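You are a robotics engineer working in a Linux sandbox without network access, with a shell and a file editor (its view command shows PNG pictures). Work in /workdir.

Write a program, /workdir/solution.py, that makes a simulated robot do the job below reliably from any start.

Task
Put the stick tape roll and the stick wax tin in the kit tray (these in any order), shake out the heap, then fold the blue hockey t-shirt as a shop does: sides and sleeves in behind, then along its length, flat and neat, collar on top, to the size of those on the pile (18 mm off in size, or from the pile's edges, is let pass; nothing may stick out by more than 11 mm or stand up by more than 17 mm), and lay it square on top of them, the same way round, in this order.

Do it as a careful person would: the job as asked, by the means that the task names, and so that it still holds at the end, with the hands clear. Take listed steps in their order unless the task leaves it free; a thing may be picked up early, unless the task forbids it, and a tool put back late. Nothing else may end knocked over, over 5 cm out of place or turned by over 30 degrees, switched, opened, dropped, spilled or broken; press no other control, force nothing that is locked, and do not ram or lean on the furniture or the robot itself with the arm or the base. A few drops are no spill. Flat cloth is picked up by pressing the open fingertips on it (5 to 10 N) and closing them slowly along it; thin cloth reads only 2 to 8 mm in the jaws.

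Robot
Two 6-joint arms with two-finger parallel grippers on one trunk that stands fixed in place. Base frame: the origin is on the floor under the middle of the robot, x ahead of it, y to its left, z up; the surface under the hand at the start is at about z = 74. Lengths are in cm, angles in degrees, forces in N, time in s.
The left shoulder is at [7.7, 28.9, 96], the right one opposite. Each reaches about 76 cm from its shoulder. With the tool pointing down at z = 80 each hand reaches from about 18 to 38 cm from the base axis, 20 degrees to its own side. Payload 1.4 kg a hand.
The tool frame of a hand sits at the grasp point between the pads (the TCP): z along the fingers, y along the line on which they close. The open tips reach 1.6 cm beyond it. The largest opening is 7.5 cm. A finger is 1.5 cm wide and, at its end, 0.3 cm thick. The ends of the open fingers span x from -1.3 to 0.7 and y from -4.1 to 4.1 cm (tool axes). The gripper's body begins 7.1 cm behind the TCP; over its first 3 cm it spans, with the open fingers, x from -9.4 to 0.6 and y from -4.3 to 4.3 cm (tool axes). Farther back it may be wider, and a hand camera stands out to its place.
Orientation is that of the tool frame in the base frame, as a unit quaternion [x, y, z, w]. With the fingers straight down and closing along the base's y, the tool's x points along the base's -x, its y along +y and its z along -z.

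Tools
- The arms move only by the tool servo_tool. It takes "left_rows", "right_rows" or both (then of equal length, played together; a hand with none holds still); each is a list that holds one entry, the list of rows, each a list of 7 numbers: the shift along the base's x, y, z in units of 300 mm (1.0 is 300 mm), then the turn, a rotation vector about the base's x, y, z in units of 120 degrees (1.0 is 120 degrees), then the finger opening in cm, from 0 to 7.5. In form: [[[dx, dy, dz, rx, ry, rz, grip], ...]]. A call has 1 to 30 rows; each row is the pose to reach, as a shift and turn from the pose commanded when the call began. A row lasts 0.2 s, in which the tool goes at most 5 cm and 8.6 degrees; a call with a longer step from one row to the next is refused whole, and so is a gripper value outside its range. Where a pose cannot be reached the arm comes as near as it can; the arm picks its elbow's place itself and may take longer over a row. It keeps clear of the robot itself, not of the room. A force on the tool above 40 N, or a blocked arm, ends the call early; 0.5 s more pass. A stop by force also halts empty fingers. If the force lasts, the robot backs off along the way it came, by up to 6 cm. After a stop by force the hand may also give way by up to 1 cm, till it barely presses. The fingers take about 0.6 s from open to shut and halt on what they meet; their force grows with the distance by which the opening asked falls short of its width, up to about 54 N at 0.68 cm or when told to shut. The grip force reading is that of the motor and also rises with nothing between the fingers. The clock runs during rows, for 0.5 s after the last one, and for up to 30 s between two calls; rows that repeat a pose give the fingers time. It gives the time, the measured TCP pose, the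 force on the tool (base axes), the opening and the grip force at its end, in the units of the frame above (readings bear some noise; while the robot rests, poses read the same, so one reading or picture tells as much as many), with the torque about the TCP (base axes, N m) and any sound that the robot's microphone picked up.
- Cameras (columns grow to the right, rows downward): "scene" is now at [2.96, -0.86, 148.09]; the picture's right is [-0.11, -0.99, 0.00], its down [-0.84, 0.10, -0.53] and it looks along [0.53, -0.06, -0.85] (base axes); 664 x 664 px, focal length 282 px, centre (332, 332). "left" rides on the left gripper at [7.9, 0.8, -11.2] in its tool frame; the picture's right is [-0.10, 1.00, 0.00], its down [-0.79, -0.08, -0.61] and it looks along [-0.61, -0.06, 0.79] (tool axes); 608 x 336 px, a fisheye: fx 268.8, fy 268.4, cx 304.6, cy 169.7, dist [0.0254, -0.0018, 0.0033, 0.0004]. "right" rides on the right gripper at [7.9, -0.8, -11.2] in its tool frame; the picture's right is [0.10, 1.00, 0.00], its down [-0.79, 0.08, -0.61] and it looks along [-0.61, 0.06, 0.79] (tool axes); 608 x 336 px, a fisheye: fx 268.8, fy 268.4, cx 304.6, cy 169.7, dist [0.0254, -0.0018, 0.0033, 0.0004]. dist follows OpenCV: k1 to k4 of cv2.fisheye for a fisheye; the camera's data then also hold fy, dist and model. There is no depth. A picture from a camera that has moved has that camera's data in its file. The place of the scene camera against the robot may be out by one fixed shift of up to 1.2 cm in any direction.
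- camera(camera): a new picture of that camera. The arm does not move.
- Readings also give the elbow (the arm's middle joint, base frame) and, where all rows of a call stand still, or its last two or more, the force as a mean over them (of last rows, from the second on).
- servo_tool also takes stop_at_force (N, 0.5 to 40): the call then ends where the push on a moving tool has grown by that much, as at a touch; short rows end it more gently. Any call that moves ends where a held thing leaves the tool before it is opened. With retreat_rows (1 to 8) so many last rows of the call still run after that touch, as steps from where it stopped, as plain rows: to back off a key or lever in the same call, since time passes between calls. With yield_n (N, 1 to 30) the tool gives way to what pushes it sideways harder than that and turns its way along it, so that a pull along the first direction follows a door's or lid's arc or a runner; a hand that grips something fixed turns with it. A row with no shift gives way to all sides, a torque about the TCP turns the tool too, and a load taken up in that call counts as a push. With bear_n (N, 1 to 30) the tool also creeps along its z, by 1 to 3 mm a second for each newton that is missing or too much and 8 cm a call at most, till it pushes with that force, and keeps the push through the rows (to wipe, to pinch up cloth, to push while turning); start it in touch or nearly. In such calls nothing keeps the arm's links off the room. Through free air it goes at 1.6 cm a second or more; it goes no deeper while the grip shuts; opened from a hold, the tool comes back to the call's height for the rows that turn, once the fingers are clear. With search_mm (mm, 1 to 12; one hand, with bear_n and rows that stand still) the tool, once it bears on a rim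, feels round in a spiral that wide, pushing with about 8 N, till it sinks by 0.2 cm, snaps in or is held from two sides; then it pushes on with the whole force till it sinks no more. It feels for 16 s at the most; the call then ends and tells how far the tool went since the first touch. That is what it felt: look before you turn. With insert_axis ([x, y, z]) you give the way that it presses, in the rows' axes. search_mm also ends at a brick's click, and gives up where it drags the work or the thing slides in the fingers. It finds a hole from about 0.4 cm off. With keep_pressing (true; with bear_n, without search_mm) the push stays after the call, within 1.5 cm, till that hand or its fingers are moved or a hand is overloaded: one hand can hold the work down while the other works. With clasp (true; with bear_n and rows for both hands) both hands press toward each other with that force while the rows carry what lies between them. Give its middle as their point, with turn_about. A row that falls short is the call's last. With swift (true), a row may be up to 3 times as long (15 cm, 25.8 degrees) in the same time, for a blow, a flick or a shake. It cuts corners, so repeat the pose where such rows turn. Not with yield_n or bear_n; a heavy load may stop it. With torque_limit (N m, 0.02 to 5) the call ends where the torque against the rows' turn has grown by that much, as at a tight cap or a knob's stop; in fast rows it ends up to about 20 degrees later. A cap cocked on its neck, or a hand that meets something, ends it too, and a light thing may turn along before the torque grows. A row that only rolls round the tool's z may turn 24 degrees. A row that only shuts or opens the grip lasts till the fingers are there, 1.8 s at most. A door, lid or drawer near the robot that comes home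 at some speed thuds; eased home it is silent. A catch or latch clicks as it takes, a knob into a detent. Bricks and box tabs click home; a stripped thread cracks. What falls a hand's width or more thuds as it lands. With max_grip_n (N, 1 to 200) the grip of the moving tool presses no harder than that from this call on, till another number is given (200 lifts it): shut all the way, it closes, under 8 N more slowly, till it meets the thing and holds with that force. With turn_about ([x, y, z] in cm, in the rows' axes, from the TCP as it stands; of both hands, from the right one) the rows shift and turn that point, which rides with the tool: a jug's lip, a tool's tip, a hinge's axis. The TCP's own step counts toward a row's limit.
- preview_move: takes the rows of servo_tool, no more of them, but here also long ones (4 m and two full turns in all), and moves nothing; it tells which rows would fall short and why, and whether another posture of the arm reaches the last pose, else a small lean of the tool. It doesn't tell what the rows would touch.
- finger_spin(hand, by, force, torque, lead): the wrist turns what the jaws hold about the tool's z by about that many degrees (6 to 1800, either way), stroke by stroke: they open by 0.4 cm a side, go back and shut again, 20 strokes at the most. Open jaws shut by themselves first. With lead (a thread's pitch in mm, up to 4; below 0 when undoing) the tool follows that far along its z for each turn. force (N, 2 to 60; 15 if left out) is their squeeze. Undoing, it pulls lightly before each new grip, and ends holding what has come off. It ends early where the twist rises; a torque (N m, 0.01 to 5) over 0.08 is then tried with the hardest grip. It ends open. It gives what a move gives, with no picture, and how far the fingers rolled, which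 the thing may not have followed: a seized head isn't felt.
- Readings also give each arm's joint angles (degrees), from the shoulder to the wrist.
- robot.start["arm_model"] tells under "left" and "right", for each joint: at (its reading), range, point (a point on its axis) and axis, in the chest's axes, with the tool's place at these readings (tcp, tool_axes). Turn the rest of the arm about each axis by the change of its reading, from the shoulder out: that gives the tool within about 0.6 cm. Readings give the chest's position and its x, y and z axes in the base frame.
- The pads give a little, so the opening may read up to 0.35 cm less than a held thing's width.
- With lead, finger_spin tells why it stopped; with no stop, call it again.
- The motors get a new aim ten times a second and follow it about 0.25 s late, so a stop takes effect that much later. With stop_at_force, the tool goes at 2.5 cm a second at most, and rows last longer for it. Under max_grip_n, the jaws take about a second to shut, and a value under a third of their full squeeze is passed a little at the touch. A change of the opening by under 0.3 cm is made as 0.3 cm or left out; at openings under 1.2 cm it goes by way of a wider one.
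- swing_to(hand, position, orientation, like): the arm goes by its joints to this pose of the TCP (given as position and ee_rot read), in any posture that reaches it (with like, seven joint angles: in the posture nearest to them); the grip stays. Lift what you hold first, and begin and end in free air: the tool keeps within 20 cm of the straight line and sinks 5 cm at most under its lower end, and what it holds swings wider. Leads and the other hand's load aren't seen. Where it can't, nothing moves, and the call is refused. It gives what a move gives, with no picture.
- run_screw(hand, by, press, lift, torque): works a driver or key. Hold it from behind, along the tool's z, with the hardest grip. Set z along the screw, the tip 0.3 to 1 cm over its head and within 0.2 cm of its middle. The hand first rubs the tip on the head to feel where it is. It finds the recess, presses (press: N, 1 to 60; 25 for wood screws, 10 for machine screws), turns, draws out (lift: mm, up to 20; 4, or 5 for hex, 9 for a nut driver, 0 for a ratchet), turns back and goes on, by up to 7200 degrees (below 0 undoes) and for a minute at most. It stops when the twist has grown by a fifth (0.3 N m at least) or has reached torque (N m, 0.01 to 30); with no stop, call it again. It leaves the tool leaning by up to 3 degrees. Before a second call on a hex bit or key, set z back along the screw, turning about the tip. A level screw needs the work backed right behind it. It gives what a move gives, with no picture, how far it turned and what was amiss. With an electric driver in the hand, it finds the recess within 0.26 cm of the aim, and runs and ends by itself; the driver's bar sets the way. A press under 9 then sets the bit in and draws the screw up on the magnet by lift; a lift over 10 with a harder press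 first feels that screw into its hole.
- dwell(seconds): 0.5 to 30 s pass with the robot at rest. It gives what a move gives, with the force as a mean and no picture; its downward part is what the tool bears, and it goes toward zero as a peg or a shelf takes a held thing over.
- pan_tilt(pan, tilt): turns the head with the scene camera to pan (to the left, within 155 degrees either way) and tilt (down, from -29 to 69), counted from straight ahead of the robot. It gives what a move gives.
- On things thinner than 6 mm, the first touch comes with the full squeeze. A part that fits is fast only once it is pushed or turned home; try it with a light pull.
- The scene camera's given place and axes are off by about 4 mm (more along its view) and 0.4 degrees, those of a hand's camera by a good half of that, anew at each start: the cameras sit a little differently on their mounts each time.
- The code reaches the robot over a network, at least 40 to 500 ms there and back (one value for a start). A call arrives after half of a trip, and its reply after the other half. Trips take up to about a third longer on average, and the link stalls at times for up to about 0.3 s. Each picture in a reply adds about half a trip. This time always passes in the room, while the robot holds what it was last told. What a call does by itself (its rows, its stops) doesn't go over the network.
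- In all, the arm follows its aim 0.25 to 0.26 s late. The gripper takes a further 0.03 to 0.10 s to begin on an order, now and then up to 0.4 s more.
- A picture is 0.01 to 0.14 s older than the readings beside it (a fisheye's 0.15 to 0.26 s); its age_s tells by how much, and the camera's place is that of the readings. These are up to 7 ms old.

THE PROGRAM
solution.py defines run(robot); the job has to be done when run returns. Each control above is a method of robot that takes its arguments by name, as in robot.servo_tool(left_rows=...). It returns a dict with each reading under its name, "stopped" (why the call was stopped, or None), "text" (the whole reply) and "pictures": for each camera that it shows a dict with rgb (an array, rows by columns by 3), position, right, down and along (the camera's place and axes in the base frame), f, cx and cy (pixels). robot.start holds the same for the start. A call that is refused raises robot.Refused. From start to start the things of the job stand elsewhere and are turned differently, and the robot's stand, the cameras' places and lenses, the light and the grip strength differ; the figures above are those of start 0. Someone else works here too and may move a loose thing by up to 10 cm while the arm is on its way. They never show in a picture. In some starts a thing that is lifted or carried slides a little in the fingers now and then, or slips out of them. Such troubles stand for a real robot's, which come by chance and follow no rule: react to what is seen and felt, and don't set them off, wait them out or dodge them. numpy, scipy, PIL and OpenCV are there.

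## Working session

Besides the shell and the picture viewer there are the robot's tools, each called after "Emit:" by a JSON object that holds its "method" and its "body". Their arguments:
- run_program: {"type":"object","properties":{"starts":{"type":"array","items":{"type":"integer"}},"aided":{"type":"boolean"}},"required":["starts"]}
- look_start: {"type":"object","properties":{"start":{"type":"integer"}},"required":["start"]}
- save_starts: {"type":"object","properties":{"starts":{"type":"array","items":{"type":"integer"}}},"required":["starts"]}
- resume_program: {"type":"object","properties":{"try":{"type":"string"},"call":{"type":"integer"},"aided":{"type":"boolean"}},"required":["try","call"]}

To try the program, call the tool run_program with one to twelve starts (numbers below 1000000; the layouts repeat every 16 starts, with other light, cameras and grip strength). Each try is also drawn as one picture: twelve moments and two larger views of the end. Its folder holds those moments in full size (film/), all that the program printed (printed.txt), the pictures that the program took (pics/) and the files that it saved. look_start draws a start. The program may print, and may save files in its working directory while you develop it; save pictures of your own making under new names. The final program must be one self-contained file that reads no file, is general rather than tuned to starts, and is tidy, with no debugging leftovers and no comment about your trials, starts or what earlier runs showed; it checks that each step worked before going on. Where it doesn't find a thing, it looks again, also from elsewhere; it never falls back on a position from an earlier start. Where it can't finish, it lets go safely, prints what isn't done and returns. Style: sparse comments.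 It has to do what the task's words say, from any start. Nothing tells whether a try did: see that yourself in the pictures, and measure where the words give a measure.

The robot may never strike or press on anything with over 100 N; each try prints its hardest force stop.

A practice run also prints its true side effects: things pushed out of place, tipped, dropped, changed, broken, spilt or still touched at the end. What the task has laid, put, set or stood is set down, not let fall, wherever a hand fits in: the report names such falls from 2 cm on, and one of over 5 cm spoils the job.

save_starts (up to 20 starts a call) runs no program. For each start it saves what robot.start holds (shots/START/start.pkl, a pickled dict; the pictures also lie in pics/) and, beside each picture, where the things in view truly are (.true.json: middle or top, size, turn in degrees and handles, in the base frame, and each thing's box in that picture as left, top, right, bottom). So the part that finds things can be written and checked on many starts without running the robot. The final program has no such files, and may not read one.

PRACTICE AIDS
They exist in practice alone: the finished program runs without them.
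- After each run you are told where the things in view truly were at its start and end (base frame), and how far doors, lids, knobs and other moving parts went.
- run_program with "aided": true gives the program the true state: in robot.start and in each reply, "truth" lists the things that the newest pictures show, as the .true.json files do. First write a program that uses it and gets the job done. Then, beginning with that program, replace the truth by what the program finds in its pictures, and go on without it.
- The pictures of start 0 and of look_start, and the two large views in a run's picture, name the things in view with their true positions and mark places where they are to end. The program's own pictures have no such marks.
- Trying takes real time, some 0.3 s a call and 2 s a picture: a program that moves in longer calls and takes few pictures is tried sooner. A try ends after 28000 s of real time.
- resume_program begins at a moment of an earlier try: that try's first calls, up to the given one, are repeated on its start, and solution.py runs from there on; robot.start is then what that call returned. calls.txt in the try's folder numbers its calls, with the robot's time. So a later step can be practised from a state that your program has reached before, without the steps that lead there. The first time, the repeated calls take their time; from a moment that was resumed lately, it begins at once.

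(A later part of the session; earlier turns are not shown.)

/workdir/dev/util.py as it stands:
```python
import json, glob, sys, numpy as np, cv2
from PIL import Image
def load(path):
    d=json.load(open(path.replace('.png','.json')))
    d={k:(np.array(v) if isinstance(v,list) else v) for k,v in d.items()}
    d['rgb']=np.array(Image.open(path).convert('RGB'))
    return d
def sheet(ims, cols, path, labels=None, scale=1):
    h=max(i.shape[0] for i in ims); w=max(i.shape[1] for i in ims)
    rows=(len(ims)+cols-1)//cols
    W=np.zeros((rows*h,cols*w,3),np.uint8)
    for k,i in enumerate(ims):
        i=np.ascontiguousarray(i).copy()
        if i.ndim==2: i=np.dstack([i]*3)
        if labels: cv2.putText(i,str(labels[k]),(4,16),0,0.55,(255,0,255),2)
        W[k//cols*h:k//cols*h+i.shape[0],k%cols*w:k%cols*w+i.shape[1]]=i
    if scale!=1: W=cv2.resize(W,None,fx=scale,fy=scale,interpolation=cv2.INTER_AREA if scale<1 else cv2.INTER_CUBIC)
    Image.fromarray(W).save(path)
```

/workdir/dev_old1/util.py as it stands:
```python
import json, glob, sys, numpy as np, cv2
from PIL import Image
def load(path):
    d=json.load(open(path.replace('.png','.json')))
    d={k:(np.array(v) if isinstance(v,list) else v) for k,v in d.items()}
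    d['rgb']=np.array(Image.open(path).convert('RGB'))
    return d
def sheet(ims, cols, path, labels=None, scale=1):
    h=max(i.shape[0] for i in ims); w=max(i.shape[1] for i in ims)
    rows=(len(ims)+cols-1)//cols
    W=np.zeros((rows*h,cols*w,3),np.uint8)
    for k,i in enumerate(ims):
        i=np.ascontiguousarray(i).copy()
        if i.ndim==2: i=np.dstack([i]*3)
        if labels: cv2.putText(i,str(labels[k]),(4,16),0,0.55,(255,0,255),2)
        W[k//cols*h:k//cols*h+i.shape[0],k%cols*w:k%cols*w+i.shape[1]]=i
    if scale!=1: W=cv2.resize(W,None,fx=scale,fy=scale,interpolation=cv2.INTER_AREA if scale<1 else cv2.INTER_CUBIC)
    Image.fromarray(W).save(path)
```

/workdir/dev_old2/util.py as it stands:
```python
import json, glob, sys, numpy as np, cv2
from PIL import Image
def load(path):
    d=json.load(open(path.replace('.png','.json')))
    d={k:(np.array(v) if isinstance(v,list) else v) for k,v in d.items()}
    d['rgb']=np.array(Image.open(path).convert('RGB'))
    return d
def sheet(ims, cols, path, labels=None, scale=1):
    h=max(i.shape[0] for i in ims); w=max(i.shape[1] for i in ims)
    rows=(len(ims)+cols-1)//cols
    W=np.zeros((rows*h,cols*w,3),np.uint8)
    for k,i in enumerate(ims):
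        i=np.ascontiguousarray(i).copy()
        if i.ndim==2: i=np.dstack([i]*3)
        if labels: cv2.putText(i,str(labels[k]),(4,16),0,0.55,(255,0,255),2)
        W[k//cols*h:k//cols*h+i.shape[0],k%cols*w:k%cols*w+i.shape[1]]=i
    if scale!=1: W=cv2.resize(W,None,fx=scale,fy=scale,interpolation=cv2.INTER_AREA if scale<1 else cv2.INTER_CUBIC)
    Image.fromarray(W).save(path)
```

Emit:
{"method": "run_program", "body": {"starts": [2,11,1,12], "aided": true}}

```text
start 2: the program ran to its end; ended at 73 s after 55 calls; force stops 0; side effects: hk tee is still touched; picture: runs/012_start2/film.png
truly, at the start (base frame, cm): stick tape roll middle [30.1, 26.8, 75.2], turned -71.0 degrees; tray top [46.3, 19.0, 74.4], turned -109.0 degrees; stick wax tin middle [28.3, 17.9, 75.2], turned 87.0 degrees; blue hockey t-shirt middle [48.8, -18.3, 74.2], its own corners (two of the hem, then the upper outer ends) [[22.8, -36.6, 74.2], [22.8, -0.1, 74.2], [61.4, 9.1, 74.3], [61.5, -45.7, 74.3]], the middle of its top edge [71.2, -18.3, 74.2], 100% lying open; kit tray middle [46.3, 19.0, 75.7], turned -109.0 degrees
truly, at the end (base frame, cm): stick tape roll middle [49.0, 18.6, 75.6], turned -80.0 degrees; tray top [46.3, 19.0, 74.4], turned -109.0 degrees; stick wax tin middle [42.5, 20.4, 75.6], turned 101.0 degrees; blue hockey t-shirt middle [49.0, -17.2, 74.2], its own corners (two of the hem, then the upper outer ends) [[23.5, -35.9, 74.2], [23.0, 0.2, 74.6], [61.0, 10.3, 74.3], [61.9, -44.4, 74.2]], the middle of its top edge [71.1, -16.8, 74.2], 100% lying open; kit tray middle [46.3, 19.0, 75.7], turned -109.0 degrees

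start 11: the program ran to its end; ended at 74 s after 54 calls; force stops 0; side effects: hk tee is still touched; picture: runs/012_start11/film.png
truly, at the start (base frame, cm): stick tape roll middle [37.1, 20.5, 75.2], turned 50.0 degrees; tray top [56.3, 17.5, 74.4], turned -108.0 degrees; stick wax tin middle [30.3, 7.7, 75.2], turned 60.0 degrees; blue hockey t-shirt middle [51.1, -21.8, 74.2], its own corners (two of the hem, then the upper outer ends) [[24.6, -39.3, 74.2], [25.7, -2.8, 74.3], [64.6, 5.2, 74.3], [62.9, -49.7, 74.3]], the middle of its top edge [73.5, -22.5, 74.2], 100% lying open
truly, at the end (base frame, cm): stick tape roll middle [58.8, 16.7, 75.6], turned 54.0 degrees; tray top [56.3, 17.5, 74.4], turned -108.0 degrees; stick wax tin middle [52.5, 19.4, 75.6], turned 89.0 degrees; blue hockey t-shirt middle [51.5, -20.5, 74.2], its own corners (two of the hem, then the upper outer ends) [[25.5, -38.2, 74.2], [25.9, -3.1, 74.1], [64.9, 6.3, 74.1], [62.9, -48.2, 74.2]], the middle of its top edge [73.5, -21.2, 74.2], 100% lying open; kit tray middle [56.3, 17.5, 75.7], turned -108.0 degrees

start 1: the program ran to its end; ended at 103 s after 65 calls; force stops 0; side effects: hk tee is still touched; picture: runs/012_start1/film.png
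truly, at the start (base frame, cm): stick tape roll middle [41.0, 16.4, 75.2], turned -103.0 degrees; tray top [61.0, 10.6, 74.4], turned -61.0 degrees; stick wax tin middle [39.8, 4.1, 75.2], turned -100.0 degrees; blue hockey t-shirt middle [52.4, -29.2, 74.2], its own corners (two of the hem, then the upper outer ends) [[26.3, -47.3, 74.2], [26.5, -10.8, 74.3], [65.2, -1.9, 74.3], [64.9, -56.7, 74.3]], the middle of its top edge [74.8, -29.4, 74.2], 100% lying open
truly, at the end (base frame, cm): stick tape roll middle [63.4, 12.2, 75.6], turned -99.0 degrees; tray top [61.1, 10.6, 74.4], turned -61.0 degrees; stick wax tin middle [57.0, 8.4, 75.6], turned -86.0 degrees; blue hockey t-shirt middle [52.1, -28.4, 74.2], its own corners (two of the hem, then the upper outer ends) [[25.9, -46.3, 74.2], [27.1, -11.6, 74.1], [64.5, -1.6, 74.4], [64.5, -55.9, 74.2]], the middle of its top edge [74.5, -28.6, 74.2], 100% lying open; kit tray middle [61.1, 10.6, 75.7], turned -61.0 degrees

start 12: the program ran to its end; ended at 87 s after 65 calls; force stops 0; side effects: hk tee is still touched; picture: runs/012_start12/film.png
truly, at the start (base frame, cm): stick tape roll middle [33.7, 25.4, 75.2], turned -117.0 degrees; tray top [48.9, 12.5, 74.4], turned -86.0 degrees; stick wax tin middle [34.7, 11.7, 75.2], turned -77.0 degrees; blue hockey t-shirt middle [52.2, -17.6, 74.2], its own corners (two of the hem, then the upper outer ends) [[25.5, -34.7, 74.2], [27.0, 1.7, 74.3], [66.0, 9.3, 74.3], [63.8, -45.5, 74.3]], the middle of its top edge [74.6, -18.5, 74.2], 100% lying open; kit tray middle [48.9, 12.5, 75.7], turned -86.0 degrees
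truly, at the end (base frame, cm): stick tape roll middle [51.2, 13.6, 75.6], turned -125.0 degrees; tray top [48.5, 12.9, 74.4], turned -84.0 degrees; stick wax tin middle [44.3, 12.3, 75.6], turned -66.0 degrees; blue hockey t-shirt middle [51.8, -19.7, 74.6], its own corners (two of the hem, then the upper outer ends) [[25.8, -33.8, 74.2], [26.9, -12.5, 75.1], [63.9, -19.4, 76.5], [63.9, -44.1, 74.2]], the middle of its top edge [74.3, -16.9, 74.2], 77% lying open; kit tray middle [48.5, 12.9, 75.7], turned -84.0 degrees
```

```bash
cd /workdir; for s in 2 11 1 12; do echo == $s; cat runs/012_start$s/log.txt | cut -c1-220 | sed -n '/left out/,$p'; done
```

```text
== 2
left out []
  PTS shirt t=53 hR(22.8,-36.6,74.2) hL(22.8,-0.1,74.2) sL(61.4,9.1,74.3) sR(61.5,-45.7,74.3) nk(71.2,-18.3,74.2) top 74.7
FIT 0 [ 22.6 -17.6] 0.0 0.24313109
room [0. 0.] 0.0 0.0
  outline left at [23.6 -0.3] was [ 0.8 -1.3] now [ 0.5 -1.7] misfit 0.06 pitch 0.0 yaw 5.0
  outline right at [55.6  5.8] was [0. 0.] now [0.4 0.7] misfit 0.22 pitch 33.0 yaw 38.0
touch    t=61.7 real=108 left tip [24.2 -2.2 74.5] cmd [24.2 -2.2 74.5] F [1.4, 0.2, 11.1] w 2.55 gf 0.1 
    off aim [ 0.1 -0.2 -0.4]
touch    t=61.7 real=108 right tip [56.5  6.6 75.1] cmd [56.4  6.6 75.1] F [-4.3, -3.6, 7.6] w 2.55 gf 0.0 
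    off aim [0.7 0.4 0.2]
closed   t=72.9 real=250 left tip [24.2 -2.5 74.5] cmd [24.2 -2.5 74.5] F [0.7, -0.8, 7.7] w 0.0 gf 36.6 
closed   t=72.9 real=250 right tip [56.9  7.  75.1] cmd [56.9  7.  75.1] F [-3.2, -1.8, 6.6] w 0.33 gf 18.7 
Traceback (most recent call last):
  File "solution.py", line 1304, in run
    tow(A, pile, fold_length(A, fold_sides(A, pile)))
                                ~~~~~~~~~~^^^^^^^^^
  File "solution.py", line 1098, in fold_sides
    fold_side(A, F, mask, 1, np.full(2, 18.25))
    ~~~~~~~~~^^^^^^^^^^^^^^^^^^^^^^^^^^^^^^^^^^
  File "solution.py", line 1044, in fold_side
    pinch(A, choose_stances(A, spots), OPENING, mask)
    ~~~~~^^^^^^^^^^^^^^^^^^^^^^^^^^^^^^^^^^^^^^^^^^^^
  File "solution.py", line 949, in pinch
    check_hold(A, spec)
    ~~~~~~~~~~^^^^^^^^^
  File "solution.py", line 954, in check_hold
    raise Trouble('the cloth is not in the fingers')
<run_path>.Trouble: the cloth is not in the fingers

  PTS fail t=73 hR(23.5,-35.9,74.2) hL(23.0,0.2,74.6) sL(61.0,10.3,74.3) sR(61.9,-44.4,74.2) nk(71.1,-16.8,74.2) top 75.3
== 11
left out []
  PTS shirt t=58 hR(24.6,-39.3,74.2) hL(25.7,-2.8,74.3) sL(64.6,5.2,74.3) sR(62.9,-49.7,74.3) nk(73.5,-22.5,74.2) top 74.7
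FIT 0 [ 25.3 -21.2] -2.0 0.24265549
room [0. 0.] 0.0 0.0
  outline left at [26.9 -4. ] was [-0.6  0.8] now [-0.8  0.6] misfit 0.06 pitch 0.0 yaw 3.0
  outline right at [59.2  1. ] was [0. 0.] now [-0.6 -0.8] misfit 0.09 pitch 37.0 yaw 46.0
touch    t=70.4 real=126 left tip [26.  -3.4 74.5] cmd [26.  -3.4 74.5] F [-0.8, 2.4, 6.5] w 2.57 gf 0.1 
    off aim [-0.1 -0.1 -0.4]
touch    t=70.4 real=126 right tip [60.1  1.3 74.3] cmd [60.1  1.3 74.3] F [-5.1, -2.0, 7.2] w 2.57 gf 0.0 
    off aim [ 1.6  1.1 -0.6]
closed   t=73.1 real=157 left tip [26.  -3.8 74.5] cmd [26.  -3.8 74.5] F [0.7, 0.4, 7.0] w 0.0 gf 43.3 
closed   t=73.1 real=157 right tip [60.6  1.7 74.2] cmd [60.6  1.7 74.2] F [-5.0, -2.2, 7.5] w 0.23 gf 55.7 
Traceback (most recent call last):
  File "solution.py", line 1304, in run
    tow(A, pile, fold_length(A, fold_sides(A, pile)))
                                ~~~~~~~~~~^^^^^^^^^
  File "solution.py", line 1098, in fold_sides
    fold_side(A, F, mask, 1, np.full(2, 18.25))
    ~~~~~~~~~^^^^^^^^^^^^^^^^^^^^^^^^^^^^^^^^^^
  File "solution.py", line 1044, in fold_side
    pinch(A, choose_stances(A, spots), OPENING, mask)
    ~~~~~^^^^^^^^^^^^^^^^^^^^^^^^^^^^^^^^^^^^^^^^^^^^
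  File "solution.py", line 949, in pinch
    check_hold(A, spec)
    ~~~~~~~~~~^^^^^^^^^
  File "solution.py", line 954, in check_hold
    raise Trouble('the cloth is not in the fingers')
<run_path>.Trouble: the cloth is not in the fingers

  PTS fail t=73 hR(25.5,-38.2,74.2) hL(25.9,-3.1,74.1) sL(64.9,6.3,74.1) sR(62.9,-48.2,74.2) nk(73.5,-21.2,74.2) top 75.3
== 1
left out []
  PTS shirt t=66 hR(26.3,-47.3,74.2) hL(26.5,-10.8,74.3) sL(65.2,-1.9,74.3) sR(64.9,-56.7,74.3) nk(74.8,-29.4,74.2) top 74.7
FIT 0 [ 27.1 -28.6] 0.0 0.2529076
room [0. 2.] 5.63 0.6
touch    t=74.2 real=105 right tip [ 52.7 -13.6  74.1] cmd [ 52.7 -13.6  74.1] F [-0.2, -0.1, 3.6] w 7.5 gf 0.0 
    off aim [ 0.3  0.  -0.8]
slid     t=75.4 real=114 right tip [ 52.7 -12.9  74.1] cmd [ 52.7 -12.9  74.1] F [-3.8, -6.4, 7.4] w 7.46 gf 0.0 
    wanted [ 52.4 -11.6]
  PTS shirt t=80 hR(26.3,-47.3,74.2) hL(26.6,-10.8,74.2) sL(65.2,-1.8,74.2) sR(64.9,-56.7,74.2) nk(74.8,-29.4,74.2) top 74.7
FIT 0 [ 27.2 -28.7] 0.0 0.26501796
  outline left at [ 28.2 -11.5] was [-0.5 -2. ] now [-1.1 -1.9] misfit 0.07 pitch 0.0 yaw 15.0
  outline right at [60.2 -5.4] was [0. 0.] now [-1.2 -0.9] misfit 0.11 pitch 37.0 yaw 58.0
   ! None [('right hand out of reach, approached as far as the arm can', 'row 1 (row 1: the arm would meet the other arm; short by 1.2 cm and 0.0 degrees)')]
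touch    t=93.8 real=193 left tip [ 27.  -13.3  74.8] cmd [ 27.  -13.2  74.8] F [0.6, 1.5, 7.0] w 2.62 gf 0.1 
    off aim [-0.   0.1 -0.1]
touch    t=93.8 real=193 right tip [60.  -5.1 74.2] cmd [60.  -5.1 74.2] F [-1.7, -1.1, 6.7] w 2.65 gf 0.2 
    off aim [ 0.5  0.5 -0.3]
closed   t=100.4 real=264 left tip [ 27.1 -13.6  74.8] cmd [ 27.1 -13.5  74.8] F [2.6, -1.9, 8.6] w 0.36 gf 6.0 
closed   t=100.4 real=264 right tip [60.2 -4.9 74.2] cmd [60.2 -4.9 74.1] F [-3.8, -1.2, 8.6] w 0.19 gf 58.6 
   ! None [('left hand out of reach, approached as far as the arm can', 'row 1 (row 1: the arm would meet the other arm; short by 0.2 cm and 3.0 degrees)')]
Traceback (most recent call last):
  File "solution.py", line 1304, in run
    tow(A, pile, fold_length(A, fold_sides(A, pile)))
                                ~~~~~~~~~~^^^^^^^^^
  File "solution.py", line 1098, in fold_sides
    fold_side(A, F, mask, 1, np.full(2, 18.25))
    ~~~~~~~~~^^^^^^^^^^^^^^^^^^^^^^^^^^^^^^^^^^
  File "solution.py", line 1053, in fold_side
    carry(A, paths, 3.0)
    ~~~~~^^^^^^^^^^^^^^^
  File "solution.py", line 959, in carry
    raise Trouble('the move with the cloth was cut short')
<run_path>.Trouble: the move with the cloth was cut short

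  PTS fail t=102 hR(25.9,-46.3,74.2) hL(27.1,-11.6,74.1) sL(64.5,-1.6,74.4) sR(64.5,-55.9,74.2) nk(74.5,-28.6,74.2) top 75.3
== 12
left out []
  PTS shirt t=54 hR(25.5,-34.7,74.2) hL(27.0,1.7,74.3) sL(66.0,9.3,74.3) sR(63.8,-45.5,74.3) nk(74.6,-18.5,74.2) top 74.7
FIT 0 [ 25.8 -16.4] -2.5 0.19792545
room [-1. -4.] 8.81 1.24
touch    t=60.7 real=91 right tip [ 47.6 -33.2  74. ] cmd [ 47.6 -33.2  74. ] F [-2.8, 0.2, 5.9] w 7.49 gf 0.1 
    off aim [ 0.4 -0.1 -0.9]
slid     t=62.0 real=98 right tip [ 47.5 -34.4  74.4] cmd [ 47.4 -34.6  74.4] F [4.1, 8.8, 8.6] w 7.37 gf 0.0 
    wanted [ 46.2 -37.1]
  PTS shirt t=65 hR(25.5,-34.7,74.2) hL(27.0,1.7,74.2) sL(66.0,9.4,74.2) sR(63.8,-45.5,74.2) nk(74.6,-18.5,74.2) top 74.7
FIT 0 [ 25.8 -16.5] -2.25 0.20773573
  outline left at [27.5  0.7] was [ 0.2 -0.7] now [ 0.3 -0.6] misfit 0.08 pitch 0.0 yaw 2.75
  outline right at [59.8  5.5] was [0. 0.] now [1.1 3.3] misfit 0.21 pitch 43.0 yaw 45.75
touch    t=74.3 real=138 left tip [27.8 -0.  74.4] cmd [27.8 -0.  74.4] F [0.1, 1.4, 10.4] w 2.55 gf 0.0 
    off aim [ 0.  -0.2 -0.5]
touch    t=74.3 real=138 right tip [60.3  7.7 75.4] cmd [60.3  7.7 75.4] F [-4.2, -2.8, 6.1] w 2.58 gf 0.1 
    off aim [1.3 0.9 1. ]
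closed   t=80.9 real=214 left tip [27.8 -0.3 74.5] cmd [27.8 -0.3 74.5] F [-0.3, 1.5, 7.1] w 0.23 gf 52.4 
closed   t=80.9 real=214 right tip [61.1  8.2 75.5] cmd [61.1  8.2 75.4] F [-1.0, -0.3, 8.0] w 0.3 gf 18.1 
  PTS held t=85 hR(25.8,-33.7,74.2) hL(27.7,-9.5,75.9) sL(63.8,-14.2,77.2) sR(63.8,-44.1,74.2) nk(74.4,-17.0,74.2) top 78.4
SIDE 1 aim [ 9.6 10.4] drift 0.6 0 wide [2.  2.1] 
 [[34.  36. ]
 [13.3 13. ]]
   ! None [('left hand out of reach, approached as far as the arm can', "row 3 (row 3: the arm would meet the robot's body; short by 0.5 cm and 2.0 degrees)")]
Traceback (most recent call last):
  File "solution.py", line 1304, in run
    tow(A, pile, fold_length(A, fold_sides(A, pile)))
                                ~~~~~~~~~~^^^^^^^^^
  File "solution.py", line 1098, in fold_sides
    fold_side(A, F, mask, 1, np.full(2, 18.25))
    ~~~~~~~~~^^^^^^^^^^^^^^^^^^^^^^^^^^^^^^^^^^
  File "solution.py", line 1061, in fold_side
    nudge(A, {h: inward * np.clip(2 * w, -1.5, 6) + UP * (TABLE + A.floor[h] + 2.0 - A.felt_tip(h)[2]) for h, w in zip(HELD, wide)})
    ~~~~~^^^^^^^^^^^^^^^^^^^^^^^^^^^^^^^^^^^^^^^^^^^^^^^^^^^^^^^^^^^^^^^^^^^^^^^^^^^^^^^^^^^^^^^^^^^^^^^^^^^^^^^^^^^^^^^^^^^^^^^^^^^
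  File "solution.py", line 964, in nudge
    carry(A, {h: ([A.tip(h) + shift], A.cmd[h][1]) for h, shift in shifts.items()}, step)
    ~~~~~^^^^^^^^^^^^^^^^^^^^^^^^^^^^^^^^^^^^^^^^^^^^^^^^^^^^^^^^^^^^^^^^^^^^^^^^^^^^^^^^
  File "solution.py", line 959, in carry
    raise Trouble('the move with the cloth was cut short')
<run_path>.Trouble: the move with the cloth was cut short

  PTS fail t=87 hR(25.8,-33.8,74.2) hL(26.9,-12.5,75.1) sL(64.0,-19.4,76.6) sR(63.9,-44.1,74.2) nk(74.3,-16.9,74.2) top 78.5
```

```bash
cd /workdir; for s in 2 12; do ls runs/012_start$s/pics | grep png | tr '\n' ' '; echo; done; PICK="range(-4,0)" RES=0.2 BOX="(12,82,-55,20)" python3 dev/show.py 4 runs/012_start2 runs/012_start11 runs/012_start1; cat runs/012_start2/calls.txt | tail -22 | cut -c1-250
```

```text
000_left.png 000_right.png 000_scene.png 003_scene.png 005_scene.png 006_scene.png 007_scene.png 008_scene.png 011_left.png 015_left.png 020_scene.png 027_scene.png 028_scene.png 029_scene.png 030_scene.png 033_left.png 037_left.png 042_scene.png 049_scene.png 050_scene.png 051_scene.png 054_scene.png 057_left.png 058_right.png 063_scene.png 
000_left.png 000_right.png 000_scene.png 003_scene.png 005_scene.png 006_scene.png 007_scene.png 008_scene.png 011_left.png 015_left.png 020_scene.png 027_scene.png 028_scene.png 029_scene.png 030_scene.png 033_left.png 037_left.png 042_scene.png 049_scene.png 050_scene.png 051_scene.png 052_scene.png 060_scene.png 063_left.png 064_right.png 070_scene.png 071_left.png 072_right.png 074_scene.png 
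34 38.2 s servo_tool
35 39.9 s servo_tool
36 41.7 s servo_tool
37 41.8 s camera
38 43.0 s servo_tool
39 45.5 s servo_tool
40 46.5 s servo_tool
41 47.9 s servo_tool
42 50.5 s servo_tool
43 50.6 s camera
44 50.9 s camera
45 51.1 s camera
46 52.1 s servo_tool
47 53.2 s dwell
48 53.3 s camera
49 58.3 s servo_tool
50 58.4 s camera
51 58.7 s camera
52 60.1 s servo_tool
53 61.7 s servo_tool
54 72.9 s servo_tool
55 73.0 s camera
```

View /workdir/v/a.png

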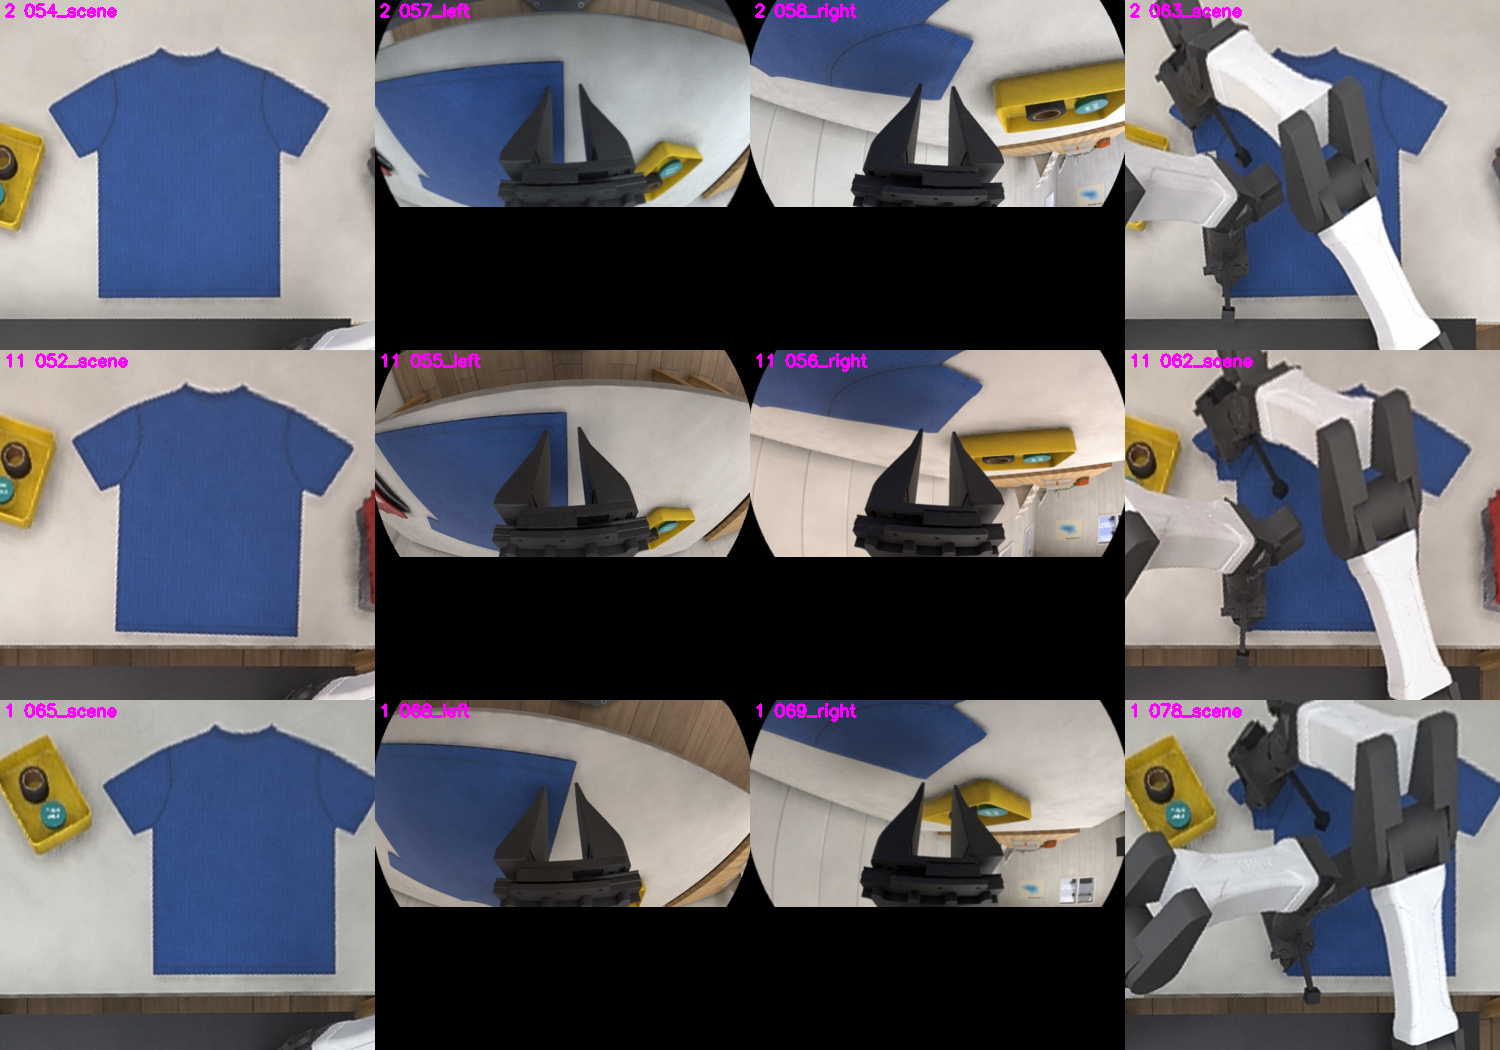

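```bash
cd /workdir; PICK="range(-6,0)" FLOW=1 RES=0.14 BOX="(12,82,-55,20)" python3 dev/show.py 3 runs/012_start12; cat dev_old2/moves.py | sed -n 1,140p; grep -h closed runs/011_start*/log.txt | sed -E 's/ +/ /g' | cut -c1-150
```

```text
# ---------------------------------------------------------------- handling cloth

HOVER = 2.8


def stances(A, hand, p, yaw, slack=40, height=0.0):
    """(cost, tool axes) with both fingertips level at p, closing across the line of yaw or nearly; best first."""
    found = []
    for off in range(-slack, slack + 1, 10):
        for facing in (yaw + off, yaw + off + 180):
            turned = abs(wrap(facing - radial(hand, p)))
            for pitch in (0, 6, -6, 12, -12, 18, -18, 24, 29, 33, 37, 40, 43) if turned < 112 else ():
                R = tool(facing, pitch)
                at = xyz(p, TABLE + height) - TIP * R[:, 2]
                if min(margin(hand, at + h * UP, R) for h in (0, HOVER)) >= 2.5:
                    camera = at + R @ CAMERA
                    if not (A.tray and camera[2] < TABLE + 7 and distance_to_box(A.tray, TRAY, camera) < 3.5):
                        found.append((abs(off) + 0.6 * abs(pitch) + 0.1 * turned, R))
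                    break
    return sorted(found, key=lambda f: f[0])


def choose_stances(A, spots, slack=40, height=0.0):
    """spots: hand -> (point, yaw). Returns hand -> (point, tool axes), with the arms clear of each other."""
    options = {h: stances(A, h, p, yaw, slack, height) for h, (p, yaw) in spots.items()}
    if not all(options.values()):
        raise Trouble('the cloth is out of reach')
    if len(spots) == 1:
        return {h: (spots[h][0], options[h][0][1]) for h in spots}

    def cost(pair):
        poses = [(xyz(spots[h][0], TABLE + height) - TIP * R[:, 2], R) for h, (_, R) in zip(SIDE, pair)]
        return pair[0][0] + pair[1][0] + 40 * max(2.5 - gap_between(*poses), 0)

    best = min(((a, b) for a in options['left'] for b in options['right']), key=cost)
    return {h: (spots[h][0], R) for h, (_, R) in zip(SIDE, best)}


def touch(A, spec, mask, opening, height=0.0, force=6):
    """Sets the open fingertips on the cloth. The hand's camera corrects the places, which are the scene camera's."""
    aims = {h: xyz(p + A.offset[h], TABLE + height + HOVER) for h, (p, _) in spec.items()}
    A.travel({h: (aims[h] - TIP * R[:, 2], R, opening) for h, (_, R) in spec.items()}, clear=TABLE + height + 10)
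    rows = {}
    for h, (p, R) in spec.items():
        view = A.close_up(h)
        if mask is not None:
            shift, misfit = shift_of_outline(view, mask, p, A.offset[h], height + 0.6)
            log('  outline', h, 'at', p, 'was', A.offset[h], 'now', shift, 'misfit', misfit, 'pitch', math.degrees(math.acos(-R[2, 2])), 'yaw', yaw_of(R))  # DEV
            if misfit > 0.9 or norm(shift) > 4.5:
                raise Trouble('the t-shirt is not where it was')
            A.offset[h] = shift
        aims[h] = xyz(p + A.offset[h] - 0.5 * R[:2, 2], TABLE + height + 0.7)
        low = A.cmd[h][0] + aims[h] - A.felt_tip(h)
        rows[h] = [(low + lift * UP, R, opening) for lift in (1.4, 0.6, 0)]
    before = {h: A.last[h + '_ft_force'][2] for h in spec}
    A.play(rows)
    for _ in range(3):
        A.play({h: [A.now(h)] * 5 for h in spec}, bear_n=force)
        if all(A.last[h + '_ft_force'][2] - before[h] > 0.4 * force for h in spec):
            break
    for h in spec: state(A, h, 'touch'); log('    off aim', (A.felt_tip(h) - aims[h]))  # DEV


def pinch(A, spec, mask, opening=3.0, height=0.0, force=6):
    touch(A, spec, mask, opening, height, force)
    openings = [*np.arange(opening - 0.6, 1.25, -0.6), 0, 0]
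    A.play({h: [(A.cmd[h][0] + 0.01 * (-1) ** i * UP, A.cmd[h][1], g) for i, g in enumerate(openings)] for h in spec}, bear_n=force)
    for h in spec: state(A, h, 'closed')  # DEV


def check_hold(A, hands):
    if any(A.width(h) < 0.03 for h in hands):
        raise Trouble('the cloth is not in the fingers')


def carry(A, paths, step=3.5):
    if not A.glide(paths, step):
        raise Trouble('the move with the cloth was cut short')
    check_hold(A, paths)


def arrive(A, aims):
    """Makes up for what the soft joints leave the fingertips short."""
    misses = {h: aim - A.felt_tip(h) for h, aim in aims.items()}
    log('  arrive', misses)  # DEV
    if max(map(norm, misses.values())) > 0.4:
        A.play({h: A.line(h, A.cmd[h][0] + miss, n=2) for h, miss in misses.items()})


def let_go(A, onward, opening=2.5):
    """Opens, strokes on along the given shifts to uncurl the cloth's end, and lifts."""
    rows = {}
    for h, shift in onward.items():
        tip, R = A.tip(h), A.cmd[h][1]
        way = [tip + xyz(shift, 0) * k + UP * z for k, z in ((0.5, 0.1), (1, 0.4), (1.2, 3), (1.2, 7))]
        rows[h] = [(*A.cmd[h], opening)] + [(*tip_pose(h, p, R, 1.0), opening) for p in way]
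    A.play(rows)


def slide(A, mask, F, at, G):
    """Presses on the cloth at F(at) and moves it so that F comes to G."""
    spec = choose_stances(A, {'right': (F(*at), F.yaw + 90)}, slack=90)
    touch(A, spec, None, 7.5, force=OPT.get('press', 4))
    tip, R = A.tip('right'), A.cmd['right'][1]
    end = tip + xyz(G(*at) - F(*at), 0)
    rows = [(p - TIP * R[:, 2], rot(UP, wrap(G.yaw - F.yaw) * t) @ R, 7.5)
            for way in [through([tip, end], 1.5)] for p, t in zip(way, np.arange(1, len(way) + 1) / len(way))]
    A.play({'right': rows}, bear_n=OPT.get('press', 4))
    state(A, 'right', 'slid'); log('    wanted', end)  # DEV
    let_go(A, {'right': (0, 0)}, 7.5)
closed t=74.6 real=192 right tip [ 60.2 -52.9 74.1] cmd [ 60.1 -52.9 74.1] F [-1.3, 0.9, 7.5] w 0.41 gf 6.6 
closed t=90.0 real=329 right tip [60.6 -6.5 74. ] cmd [60.6 -6.5 74. ] F [-5.6, -2.1, 6.0] w 0.19 gf 59.0 
closed t=142.2 real=679 left tip [ 54.2 -17.4 76.1] cmd [ 54.2 -17.4 76.1] F [-1.2, 0.6, 1.2] w 1.96 gf 0.1 
closed t=142.2 real=679 right tip [ 49.6 -34.4 74.2] cmd [ 49.6 -34.4 74.2] F [-0.6, 0.0, 8.3] w 1.8 gf 0.0 
closed t=104.7 real=213 right tip [ 57.6 -45.4 74.2] cmd [ 57.6 -45.4 74.2] F [1.7, -0.8, 9.6] w 0.23 gf 55.5 
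closed t=124.2 real=410 right tip [61. 0.4 74.3] cmd [61. 0.4 74.3] F [-3.8, -1.8, 7.6] w 0.41 gf 7.5 
closed t=144.4 real=541 right tip [35.5 -8.1 74.2] cmd [35.5 -8.1 74.2] F [-0.7, -1.0, 7.7] w 0.25 gf 56.1 
closed t=73.0 real=202 right tip [ 60.9 -43.7 74.7] cmd [ 60.9 -43.7 74.7] F [2.6, 0.3, 9.5] w 0.3 gf 52.2 
closed t=88.0 real=343 right tip [59.4 3.9 74.7] cmd [59.4 3.9 74.7] F [0.6, -0.2, -1.0] w 2.17 gf 0.0 
closed t=106.7 real=473 right tip [31.3 -2.4 74.2] cmd [31.3 -2.3 74.2] F [-0.8, -0.8, 6.8] w 0.27 gf 52.0 
closed t=119.9 real=598 right tip [ 30.5 -28.7 74.4] cmd [ 30.6 -28.8 74.4] F [-0.4, 0.4, 5.7] w 0.42 gf 51.9 
closed t=162.9 real=838 left tip [57.8 -3.7 74.8] cmd [57.8 -3.7 74.7] F [-2.2, 0.5, 6.7] w 0.3 gf 52.4 
closed t=162.9 real=838 right tip [ 59.3 -23.1 74.5] cmd [ 59.3 -23.2 74.5] F [-4.7, 0.2, 5.5] w 0.42 gf 52.4 
closed t=198.4 real=1115 right tip [40.9 1.7 74.2] cmd [40.9 1.7 74.2] F [1.3, 2.2, 8.2] w 0.42 gf 20.0 
closed t=56.2 real=118 right tip [ 56.5 -42.4 74.2] cmd [ 56.5 -42.4 74.2] F [-2.0, 2.1, 5.3] w 0.28 gf 52.7 
closed t=70.1 real=233 right tip [56.8 5.2 75.2] cmd [56.8 5.2 75.2] F [-1.0, -0.6, 4.4] w 1.43 gf 0.1 
closed t=89.1 real=411 right tip [29. -5.3 74.4] cmd [29. -5.2 74.4] F [1.7, 1.3, 9.9] w 0.17 gf 53.1 
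closed t=106.9 real=546 right tip [ 28.7 -31.1 74.3] cmd [ 28.8 -31.2 74.3] F [0.4, 0.0, 7.2] w 0.35 gf 8.4 
closed t=143.9 real=745 left tip [61.9 -2.5 75.7] cmd [61.9 -2.5 75.7] F [-1.2, 0.6, 4.6] w 1.85 gf 0.1 
closed t=143.9 real=745 right tip [ 57.1 -23.2 74.2] cmd [ 57.1 -23.2 74.2] F [1.8, 0.0, 9.9] w 1.88 gf 0.2 
closed t=171.2 real=921 right tip [39.3 -0.8 74.2] cmd [39.3 -0.8 74.2] F [2.0, 1.9, 7.3] w 0.33 gf 53.2 
```

View /workdir/v/a.png

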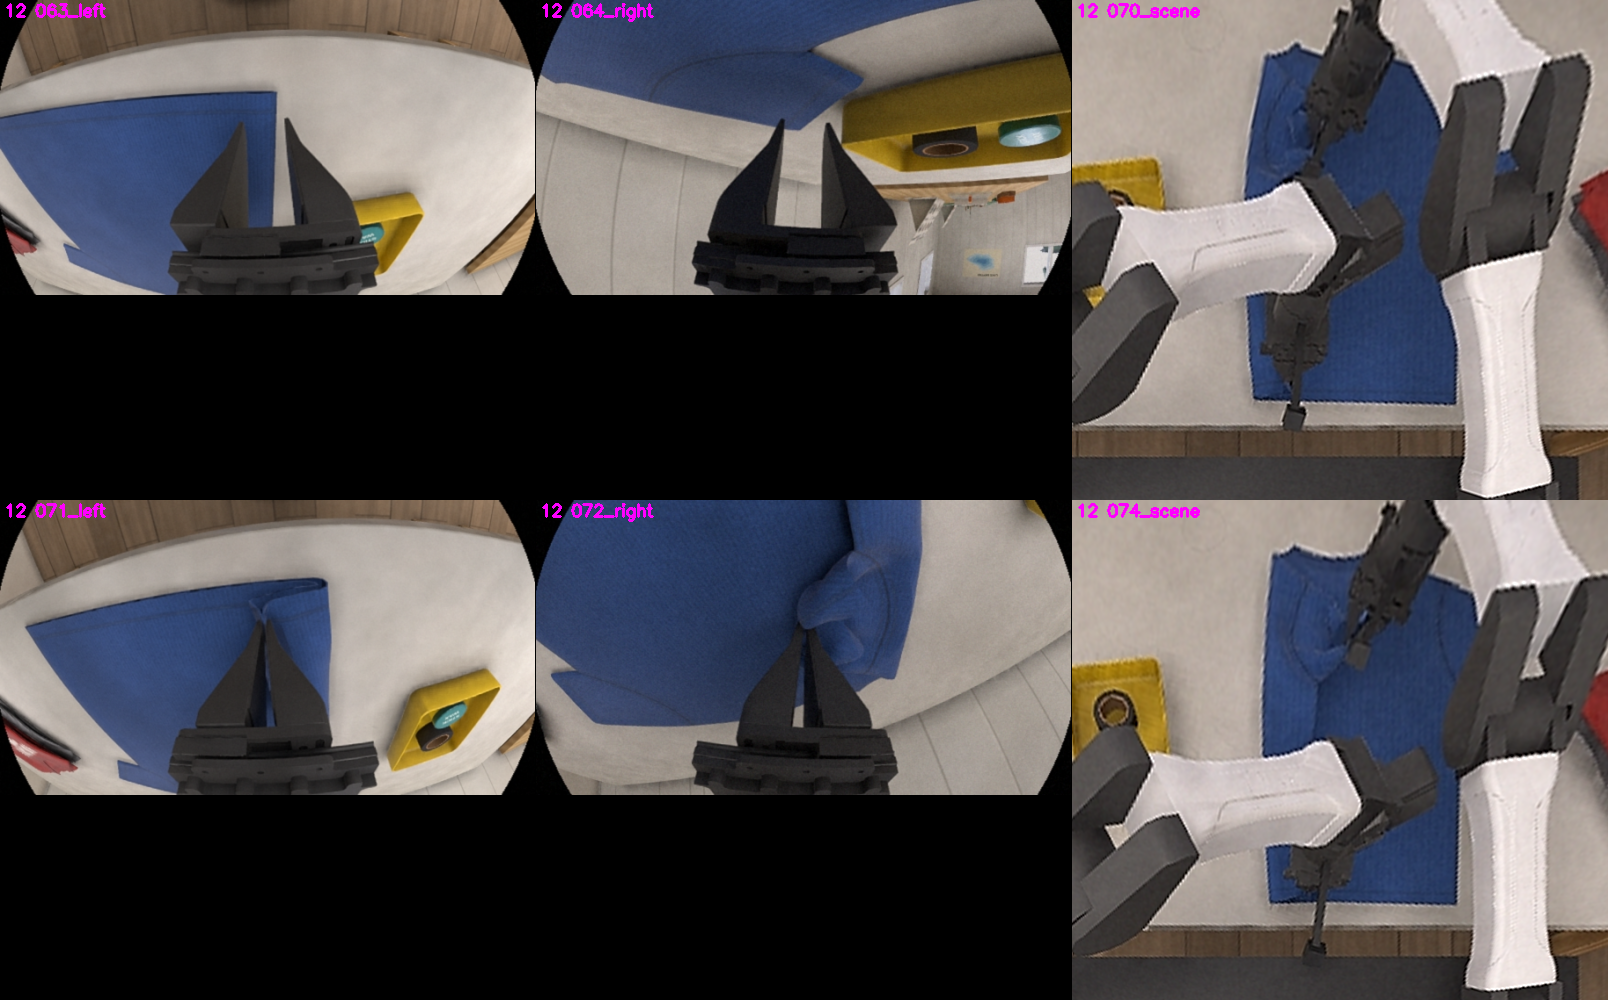

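```bash
cd /workdir; cat dev/probe.py; cat dev/fitcol5.py; ls runs/010_start2 runs/005_start8; grep -h '!' runs/0{06,07,08,09,11}_start*/log.txt | grep -oE "(left|right) hand out.*" | grep -oE "would meet[^;]*" | sort | uniq -c
```

```text
import pickle, os
def run(robot):
    A = Arms(robot)
    A.travel({h: (np.array([36, 22 * s, 96.0]), tool(-10 * s)) for h, s in SIDE.items()})
    rng = np.random.default_rng(int(os.getcwd().split('start')[-1]))
    out = []
    def rows(h, poses):
        p0, R0 = A.cmd[h]
        return [[[*map(float, (p - p0) / 30), *map(float, np.degrees(turn_between(R0, R)) / 120), 3.0] for p, R in poses]]
    t0 = time.time()
    n = 0
    while time.time() - t0 < 100 and n < 260:
        if n % 4 == 3:
            h = 'right'
            a = rng.uniform(-80, 70); z = rng.uniform(76, 100)
            R = tool(a + rng.uniform(-90, 90), rng.uniform(-10, 25))
            poses = {h: [(xyz(base_of(h) + r * dirv(a), z), R) for r in np.linspace(34, 8, 30)]}
        else:
            c = np.array([rng.uniform(22, 55), rng.uniform(-25, 15), rng.uniform(76, 100)])
            d = xyz(dirv(90 + rng.uniform(-90, 90)), 0)
            poses = {}
            for h, s in SIDE.items():
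                e = c + s * d * 9
                R = tool(heading(e[:2] - base_of(h)) + rng.uniform(-70, 70), rng.choice([0, rng.uniform(0, 35)]))
                R = leaned(h, e, R, 8)
                poses[h] = [(c + s * d * g + [0, s * k, 0], R) for g, k in zip(np.linspace(14, 1, 30), np.linspace(12, 0, 30) ** 2 / 12)]
            if min(margin(h, *q) for h in SIDE for q in poses[h][:24:3]) < 2:
                continue
        n += 1
        try:
            r = robot.preview_move(**{h + '_rows': rows(h, p) for h, p in poses.items()})
            out.append((poses, r['text']))
        except Exception as e:
            out.append((poses, 'ERR ' + str(e)))
    pickle.dump(out, open('probe.pkl', 'wb'))
import pickle,numpy as np
from scipy.optimize import least_squares
np.set_printoptions(precision=1,suppress=True,linewidth=150)
arm,body=pickle.load(open('/tmp/col.pkl','rb'))
def pts(a):
    T=lambda v:a['p']+a['R']@np.array(v)
    return np.array([a['el']*.5+a['w5']*.5,a['el']*.25+a['w5']*.75,a['w5'],a['w6'],T([-4.4,0,-10]),T([-2.2,0,-4.5]),T([0,0,0]),T([7.9,0,-11.2])])
names='f1 f2 w5 w6 body fing tcp cam'.split()
S=[]
for L,k,hit,why in arm:
    if not hit: continue
    n=min(k+1,30)
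    A=np.array([pts(a) for a in L['left'][:n]]);B=np.array([pts(a) for a in L['right'][:n]])
    S.append((np.linalg.norm(A[:,:,None]-B[:,None],axis=-1),k,hit))
def res(r):
    out=[]
    for D,k,hit in S:
        g=(D-r[:,None]-r[None]).min((1,2))
        out.append(max(g[-1],0)*2)
        out.append(min(g[:max(k-1,1)].min(),0) if k>1 else 0)
    return np.r_[out,0.2*(r-r0)]
r0=np.array([4.5,4.5,5.5,6,5.5,4,2,3.])
f=least_squares(res,r0,loss='soft_l1',f_scale=0.5); r=f.x
print(dict(zip(names,r.round(1).tolist()))); e=res(r)[:-len(r)]
print('missed',np.sort(e[0::2])[::-1][:16]/2,'false',np.sort(e[1::2])[:16])
B,BF=pickle.load(open('/tmp/body.pkl','rb'))
def feats(h,a):
    P=pts(a)[2:]; s=1 if h=='left' else -1
    return P*[1,s,1]
PB=np.array([feats(*x) for x in B]);PF=np.array([feats(*x) for x in BF]); rr=r[2:]
def gap(P,q):
    own=np.linalg.norm(np.maximum(np.abs(P-[6,30,q[0]])-np.abs(q[1:4]),0),axis=-1)-q[4]
    trunk=np.linalg.norm(np.maximum(np.abs(P-[0,0,90])-[abs(q[5]),abs(q[6]),60],0),axis=-1)-q[7]
    return (np.minimum(own,trunk)-rr).min(-1)
q0=np.array([96,2,2,8,6,5,5,6.])
f=least_squares(lambda q:np.r_[np.maximum(gap(PB,q),0),np.minimum(gap(PF,q),0),0.02*(q-q0)],q0,loss='soft_l1')
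print(f.x,np.percentile(gap(PB,f.x),[0,10,25,50,75,90,100]),np.percentile(gap(PF,f.x),[0,1,2,5,10]))
runs/005_start8:
calls.txt
film
film.png
pics
printed.txt
solution.py

runs/010_start2:
calls.txt
film
film.png
log.txt
pics
printed.txt
probe.pkl
solution.py
     18 would meet the other arm
     11 would meet the robot's body
```

```bash
cd /workdir; python3 - <<'E'
import pickle
o=pickle.load(open('runs/010_start2/probe.pkl','rb'))
print(len(o))
for p,t in o[:7]: print(list(p),t[:600],'\n')
E
cat dev/fitcol4.py; grep -h "robot's body" runs/0*/log.txt | cut -c1-200
```

```text
131
['left', 'right'] every row is in reach 

['left', 'right'] every row is in reach 

['left', 'right'] every row is in reach 

['right'] right hand would fall short: row 21, 22, 23, 24, 25, 26, 27, 28, 29, 30 (row 21: the arm would meet the robot's body; short by 0.6 cm and 0.0 degrees; no clear posture reaches the last pose from here) 

['left', 'right'] left hand would fall short: row 23, 24, 25, 27, 28, 29, 30 (row 23: the arm would meet the other arm; short by 0.7 cm and 0.0 degrees; no clear posture reaches the last pose from here; it does with the tool turned by [1.0, -15.0, 3.0] degrees about the base axes)
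right hand would fall short: row 24 (row 24: the arm would meet the other arm; short by 0.6 cm and 0.0 degrees; another posture of the arm reaches the last pose) 

['left', 'right'] left hand would fall short: row 25, 26, 27, 28, 29, 30 (row 25: the arm can't take that pose from this posture; short by 0.6 cm and 0.0 degrees; no clear posture reaches the last pose from here; it does with the tool turned by [-14.0, -1.0, -5.0] degrees about the base axes)
right hand would fall short: row 27, 28, 29, 30 (row 27: the arm can't take that pose from this posture; short by 0.3 cm and 0.0 degrees; no clear posture reaches the last pose from here; it does with the tool turned by [14.0, -4.0, 4.0] degrees about the base axes) 

['left', 'right'] left hand would fall short: row 1, 2, 3, 4, 5, 6, 7, 8, 9, 10, 11, 12, 13, 14, 15, 16, 17, 18, 19, 20, 21, 22, 23, 24, 25, 26, 27, 28, 29, 30 (row 1: the arm would meet the robot's body; short by 9.8 cm and 6.0 degrees; another posture of the arm reaches the last pose) 

import pickle,re,sys
sys.path.insert(0,'dev')
from lib import *
np.set_printoptions(precision=1,suppress=True,linewidth=170)
exec(open('dev/fitcol.py').read().split('arm=[]')[0].split('from scipy.optimize import least_squares')[1])
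exec('def seg'+open('dev/fitcol3.py').read().split('def seg')[1].split('H=[]')[0])
home={h:links(h,np.array([36,22*s,96.]),tool(-10*s)) for h,s in SIDE.items()}
H=[];F=[];B=[];BF=[]
for poses,t in D:
    for h in poses:
        m=re.search(h+r' hand would fall short: [^(]*\(row (\d+): ([^;]*);',t)
        k,why=(int(m[1])-1,m[2]) if m else (30,'')
        o=home['left' if h=='right' else 'right']
        L=[links(h,*x) for x in poses[h][:k+1]]
        if 'other arm' in why: H.append(dist(L[k],o)[0])
        if k>2: F.append(np.min([dist(L[i],o)[0] for i in range(max(0,k-8),k-1)],0))
        if 'body' in why and k>0: B.append((h,L[k]))
        if k>2: BF+=[(h,L[i]) for i in {0,k//2,k-2}]
H=np.array(H);F=np.array(F); nm=dist(o,o)[1]
for i,n in enumerate(nm): print(f'{n:10s} free',np.percentile(F[:,i],[0,2,5,10,25,50]),'hit',np.percentile(H[:,i],[0,10,25,50,75,90,100]))
pickle.dump((B,BF),open('/tmp/body.pkl','wb'))
for h,a in B[:90:2]:
    T=lambda v:a['p']+a['R']@np.array(v)
    b=xyz(base_of(h),0)
    print(h[0],a['q'][:3],'w6r',np.linalg.norm((a['w6']-b)[:2]).round(1),a['w6'],'tcp r',np.linalg.norm((a['p']-b)[:2]).round(1),a['p'][2].round(),'el',a['el'])
   ! None [('right hand out of reach, approached as far as the arm can', "row 6 (row 6: the arm would meet the robot's body; short by 2.0 cm and 0.0 degrees)")]
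   ! None [('right hand out of reach, approached as far as the arm can', "row 1 (row 1: the arm would meet the robot's body; short by 2.4 cm and 0.0 degrees)")]
   ! None [('right hand out of reach, approached as far as the arm can', "row 2 (row 2: the arm would meet the robot's body; short by 1.5 cm and 0.0 degrees)")]
   ! None [('right hand out of reach, approached as far as the arm can', "row 1 (row 1: the arm would meet the robot's body; short by 4.3 cm and 0.0 degrees)")]
   ! None [('right hand out of reach, approached as far as the arm can', "row 1 (row 1: the arm would meet the robot's body; short by 4.3 cm and 0.0 degrees)")]
   ! None [('right hand out of reach, approached as far as the arm can', "row 1 (row 1: the arm would meet the robot's body; short by 2.5 cm and 0.0 degrees)")]
   ! None [('right hand out of reach, approached as far as the arm can', "row 1 (row 1: the arm would meet the robot's body; short by 0.0 cm and 0.0 degrees)")]
   ! None [('right hand out of reach, approached as far as the arm can', "row 1 (row 1: the arm would meet the robot's body; short by 0.0 cm and 0.0 degrees)")]
   ! None [('right hand out of reach, approached as far as the arm can', "row 1 (row 1: the arm would meet the robot's body; short by 0.6 cm and 0.0 degrees)")]
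   ! None [('right hand out of reach, approached as far as the arm can', "row 1 (row 1: the arm would meet the robot's body; short by 0.0 cm and 0.0 degrees)")]
   ! None [('right hand out of reach, approached as far as the arm can', "row 6 (row 6: the arm would meet the robot's body; short by 1.9 cm and 4.0 degrees)")]
   ! None [('left hand out of reach, approached as far as the arm can', "row 3 (row 3: the arm would meet the robot's body; short by 0.5 cm and 2.0 degrees)")]
```

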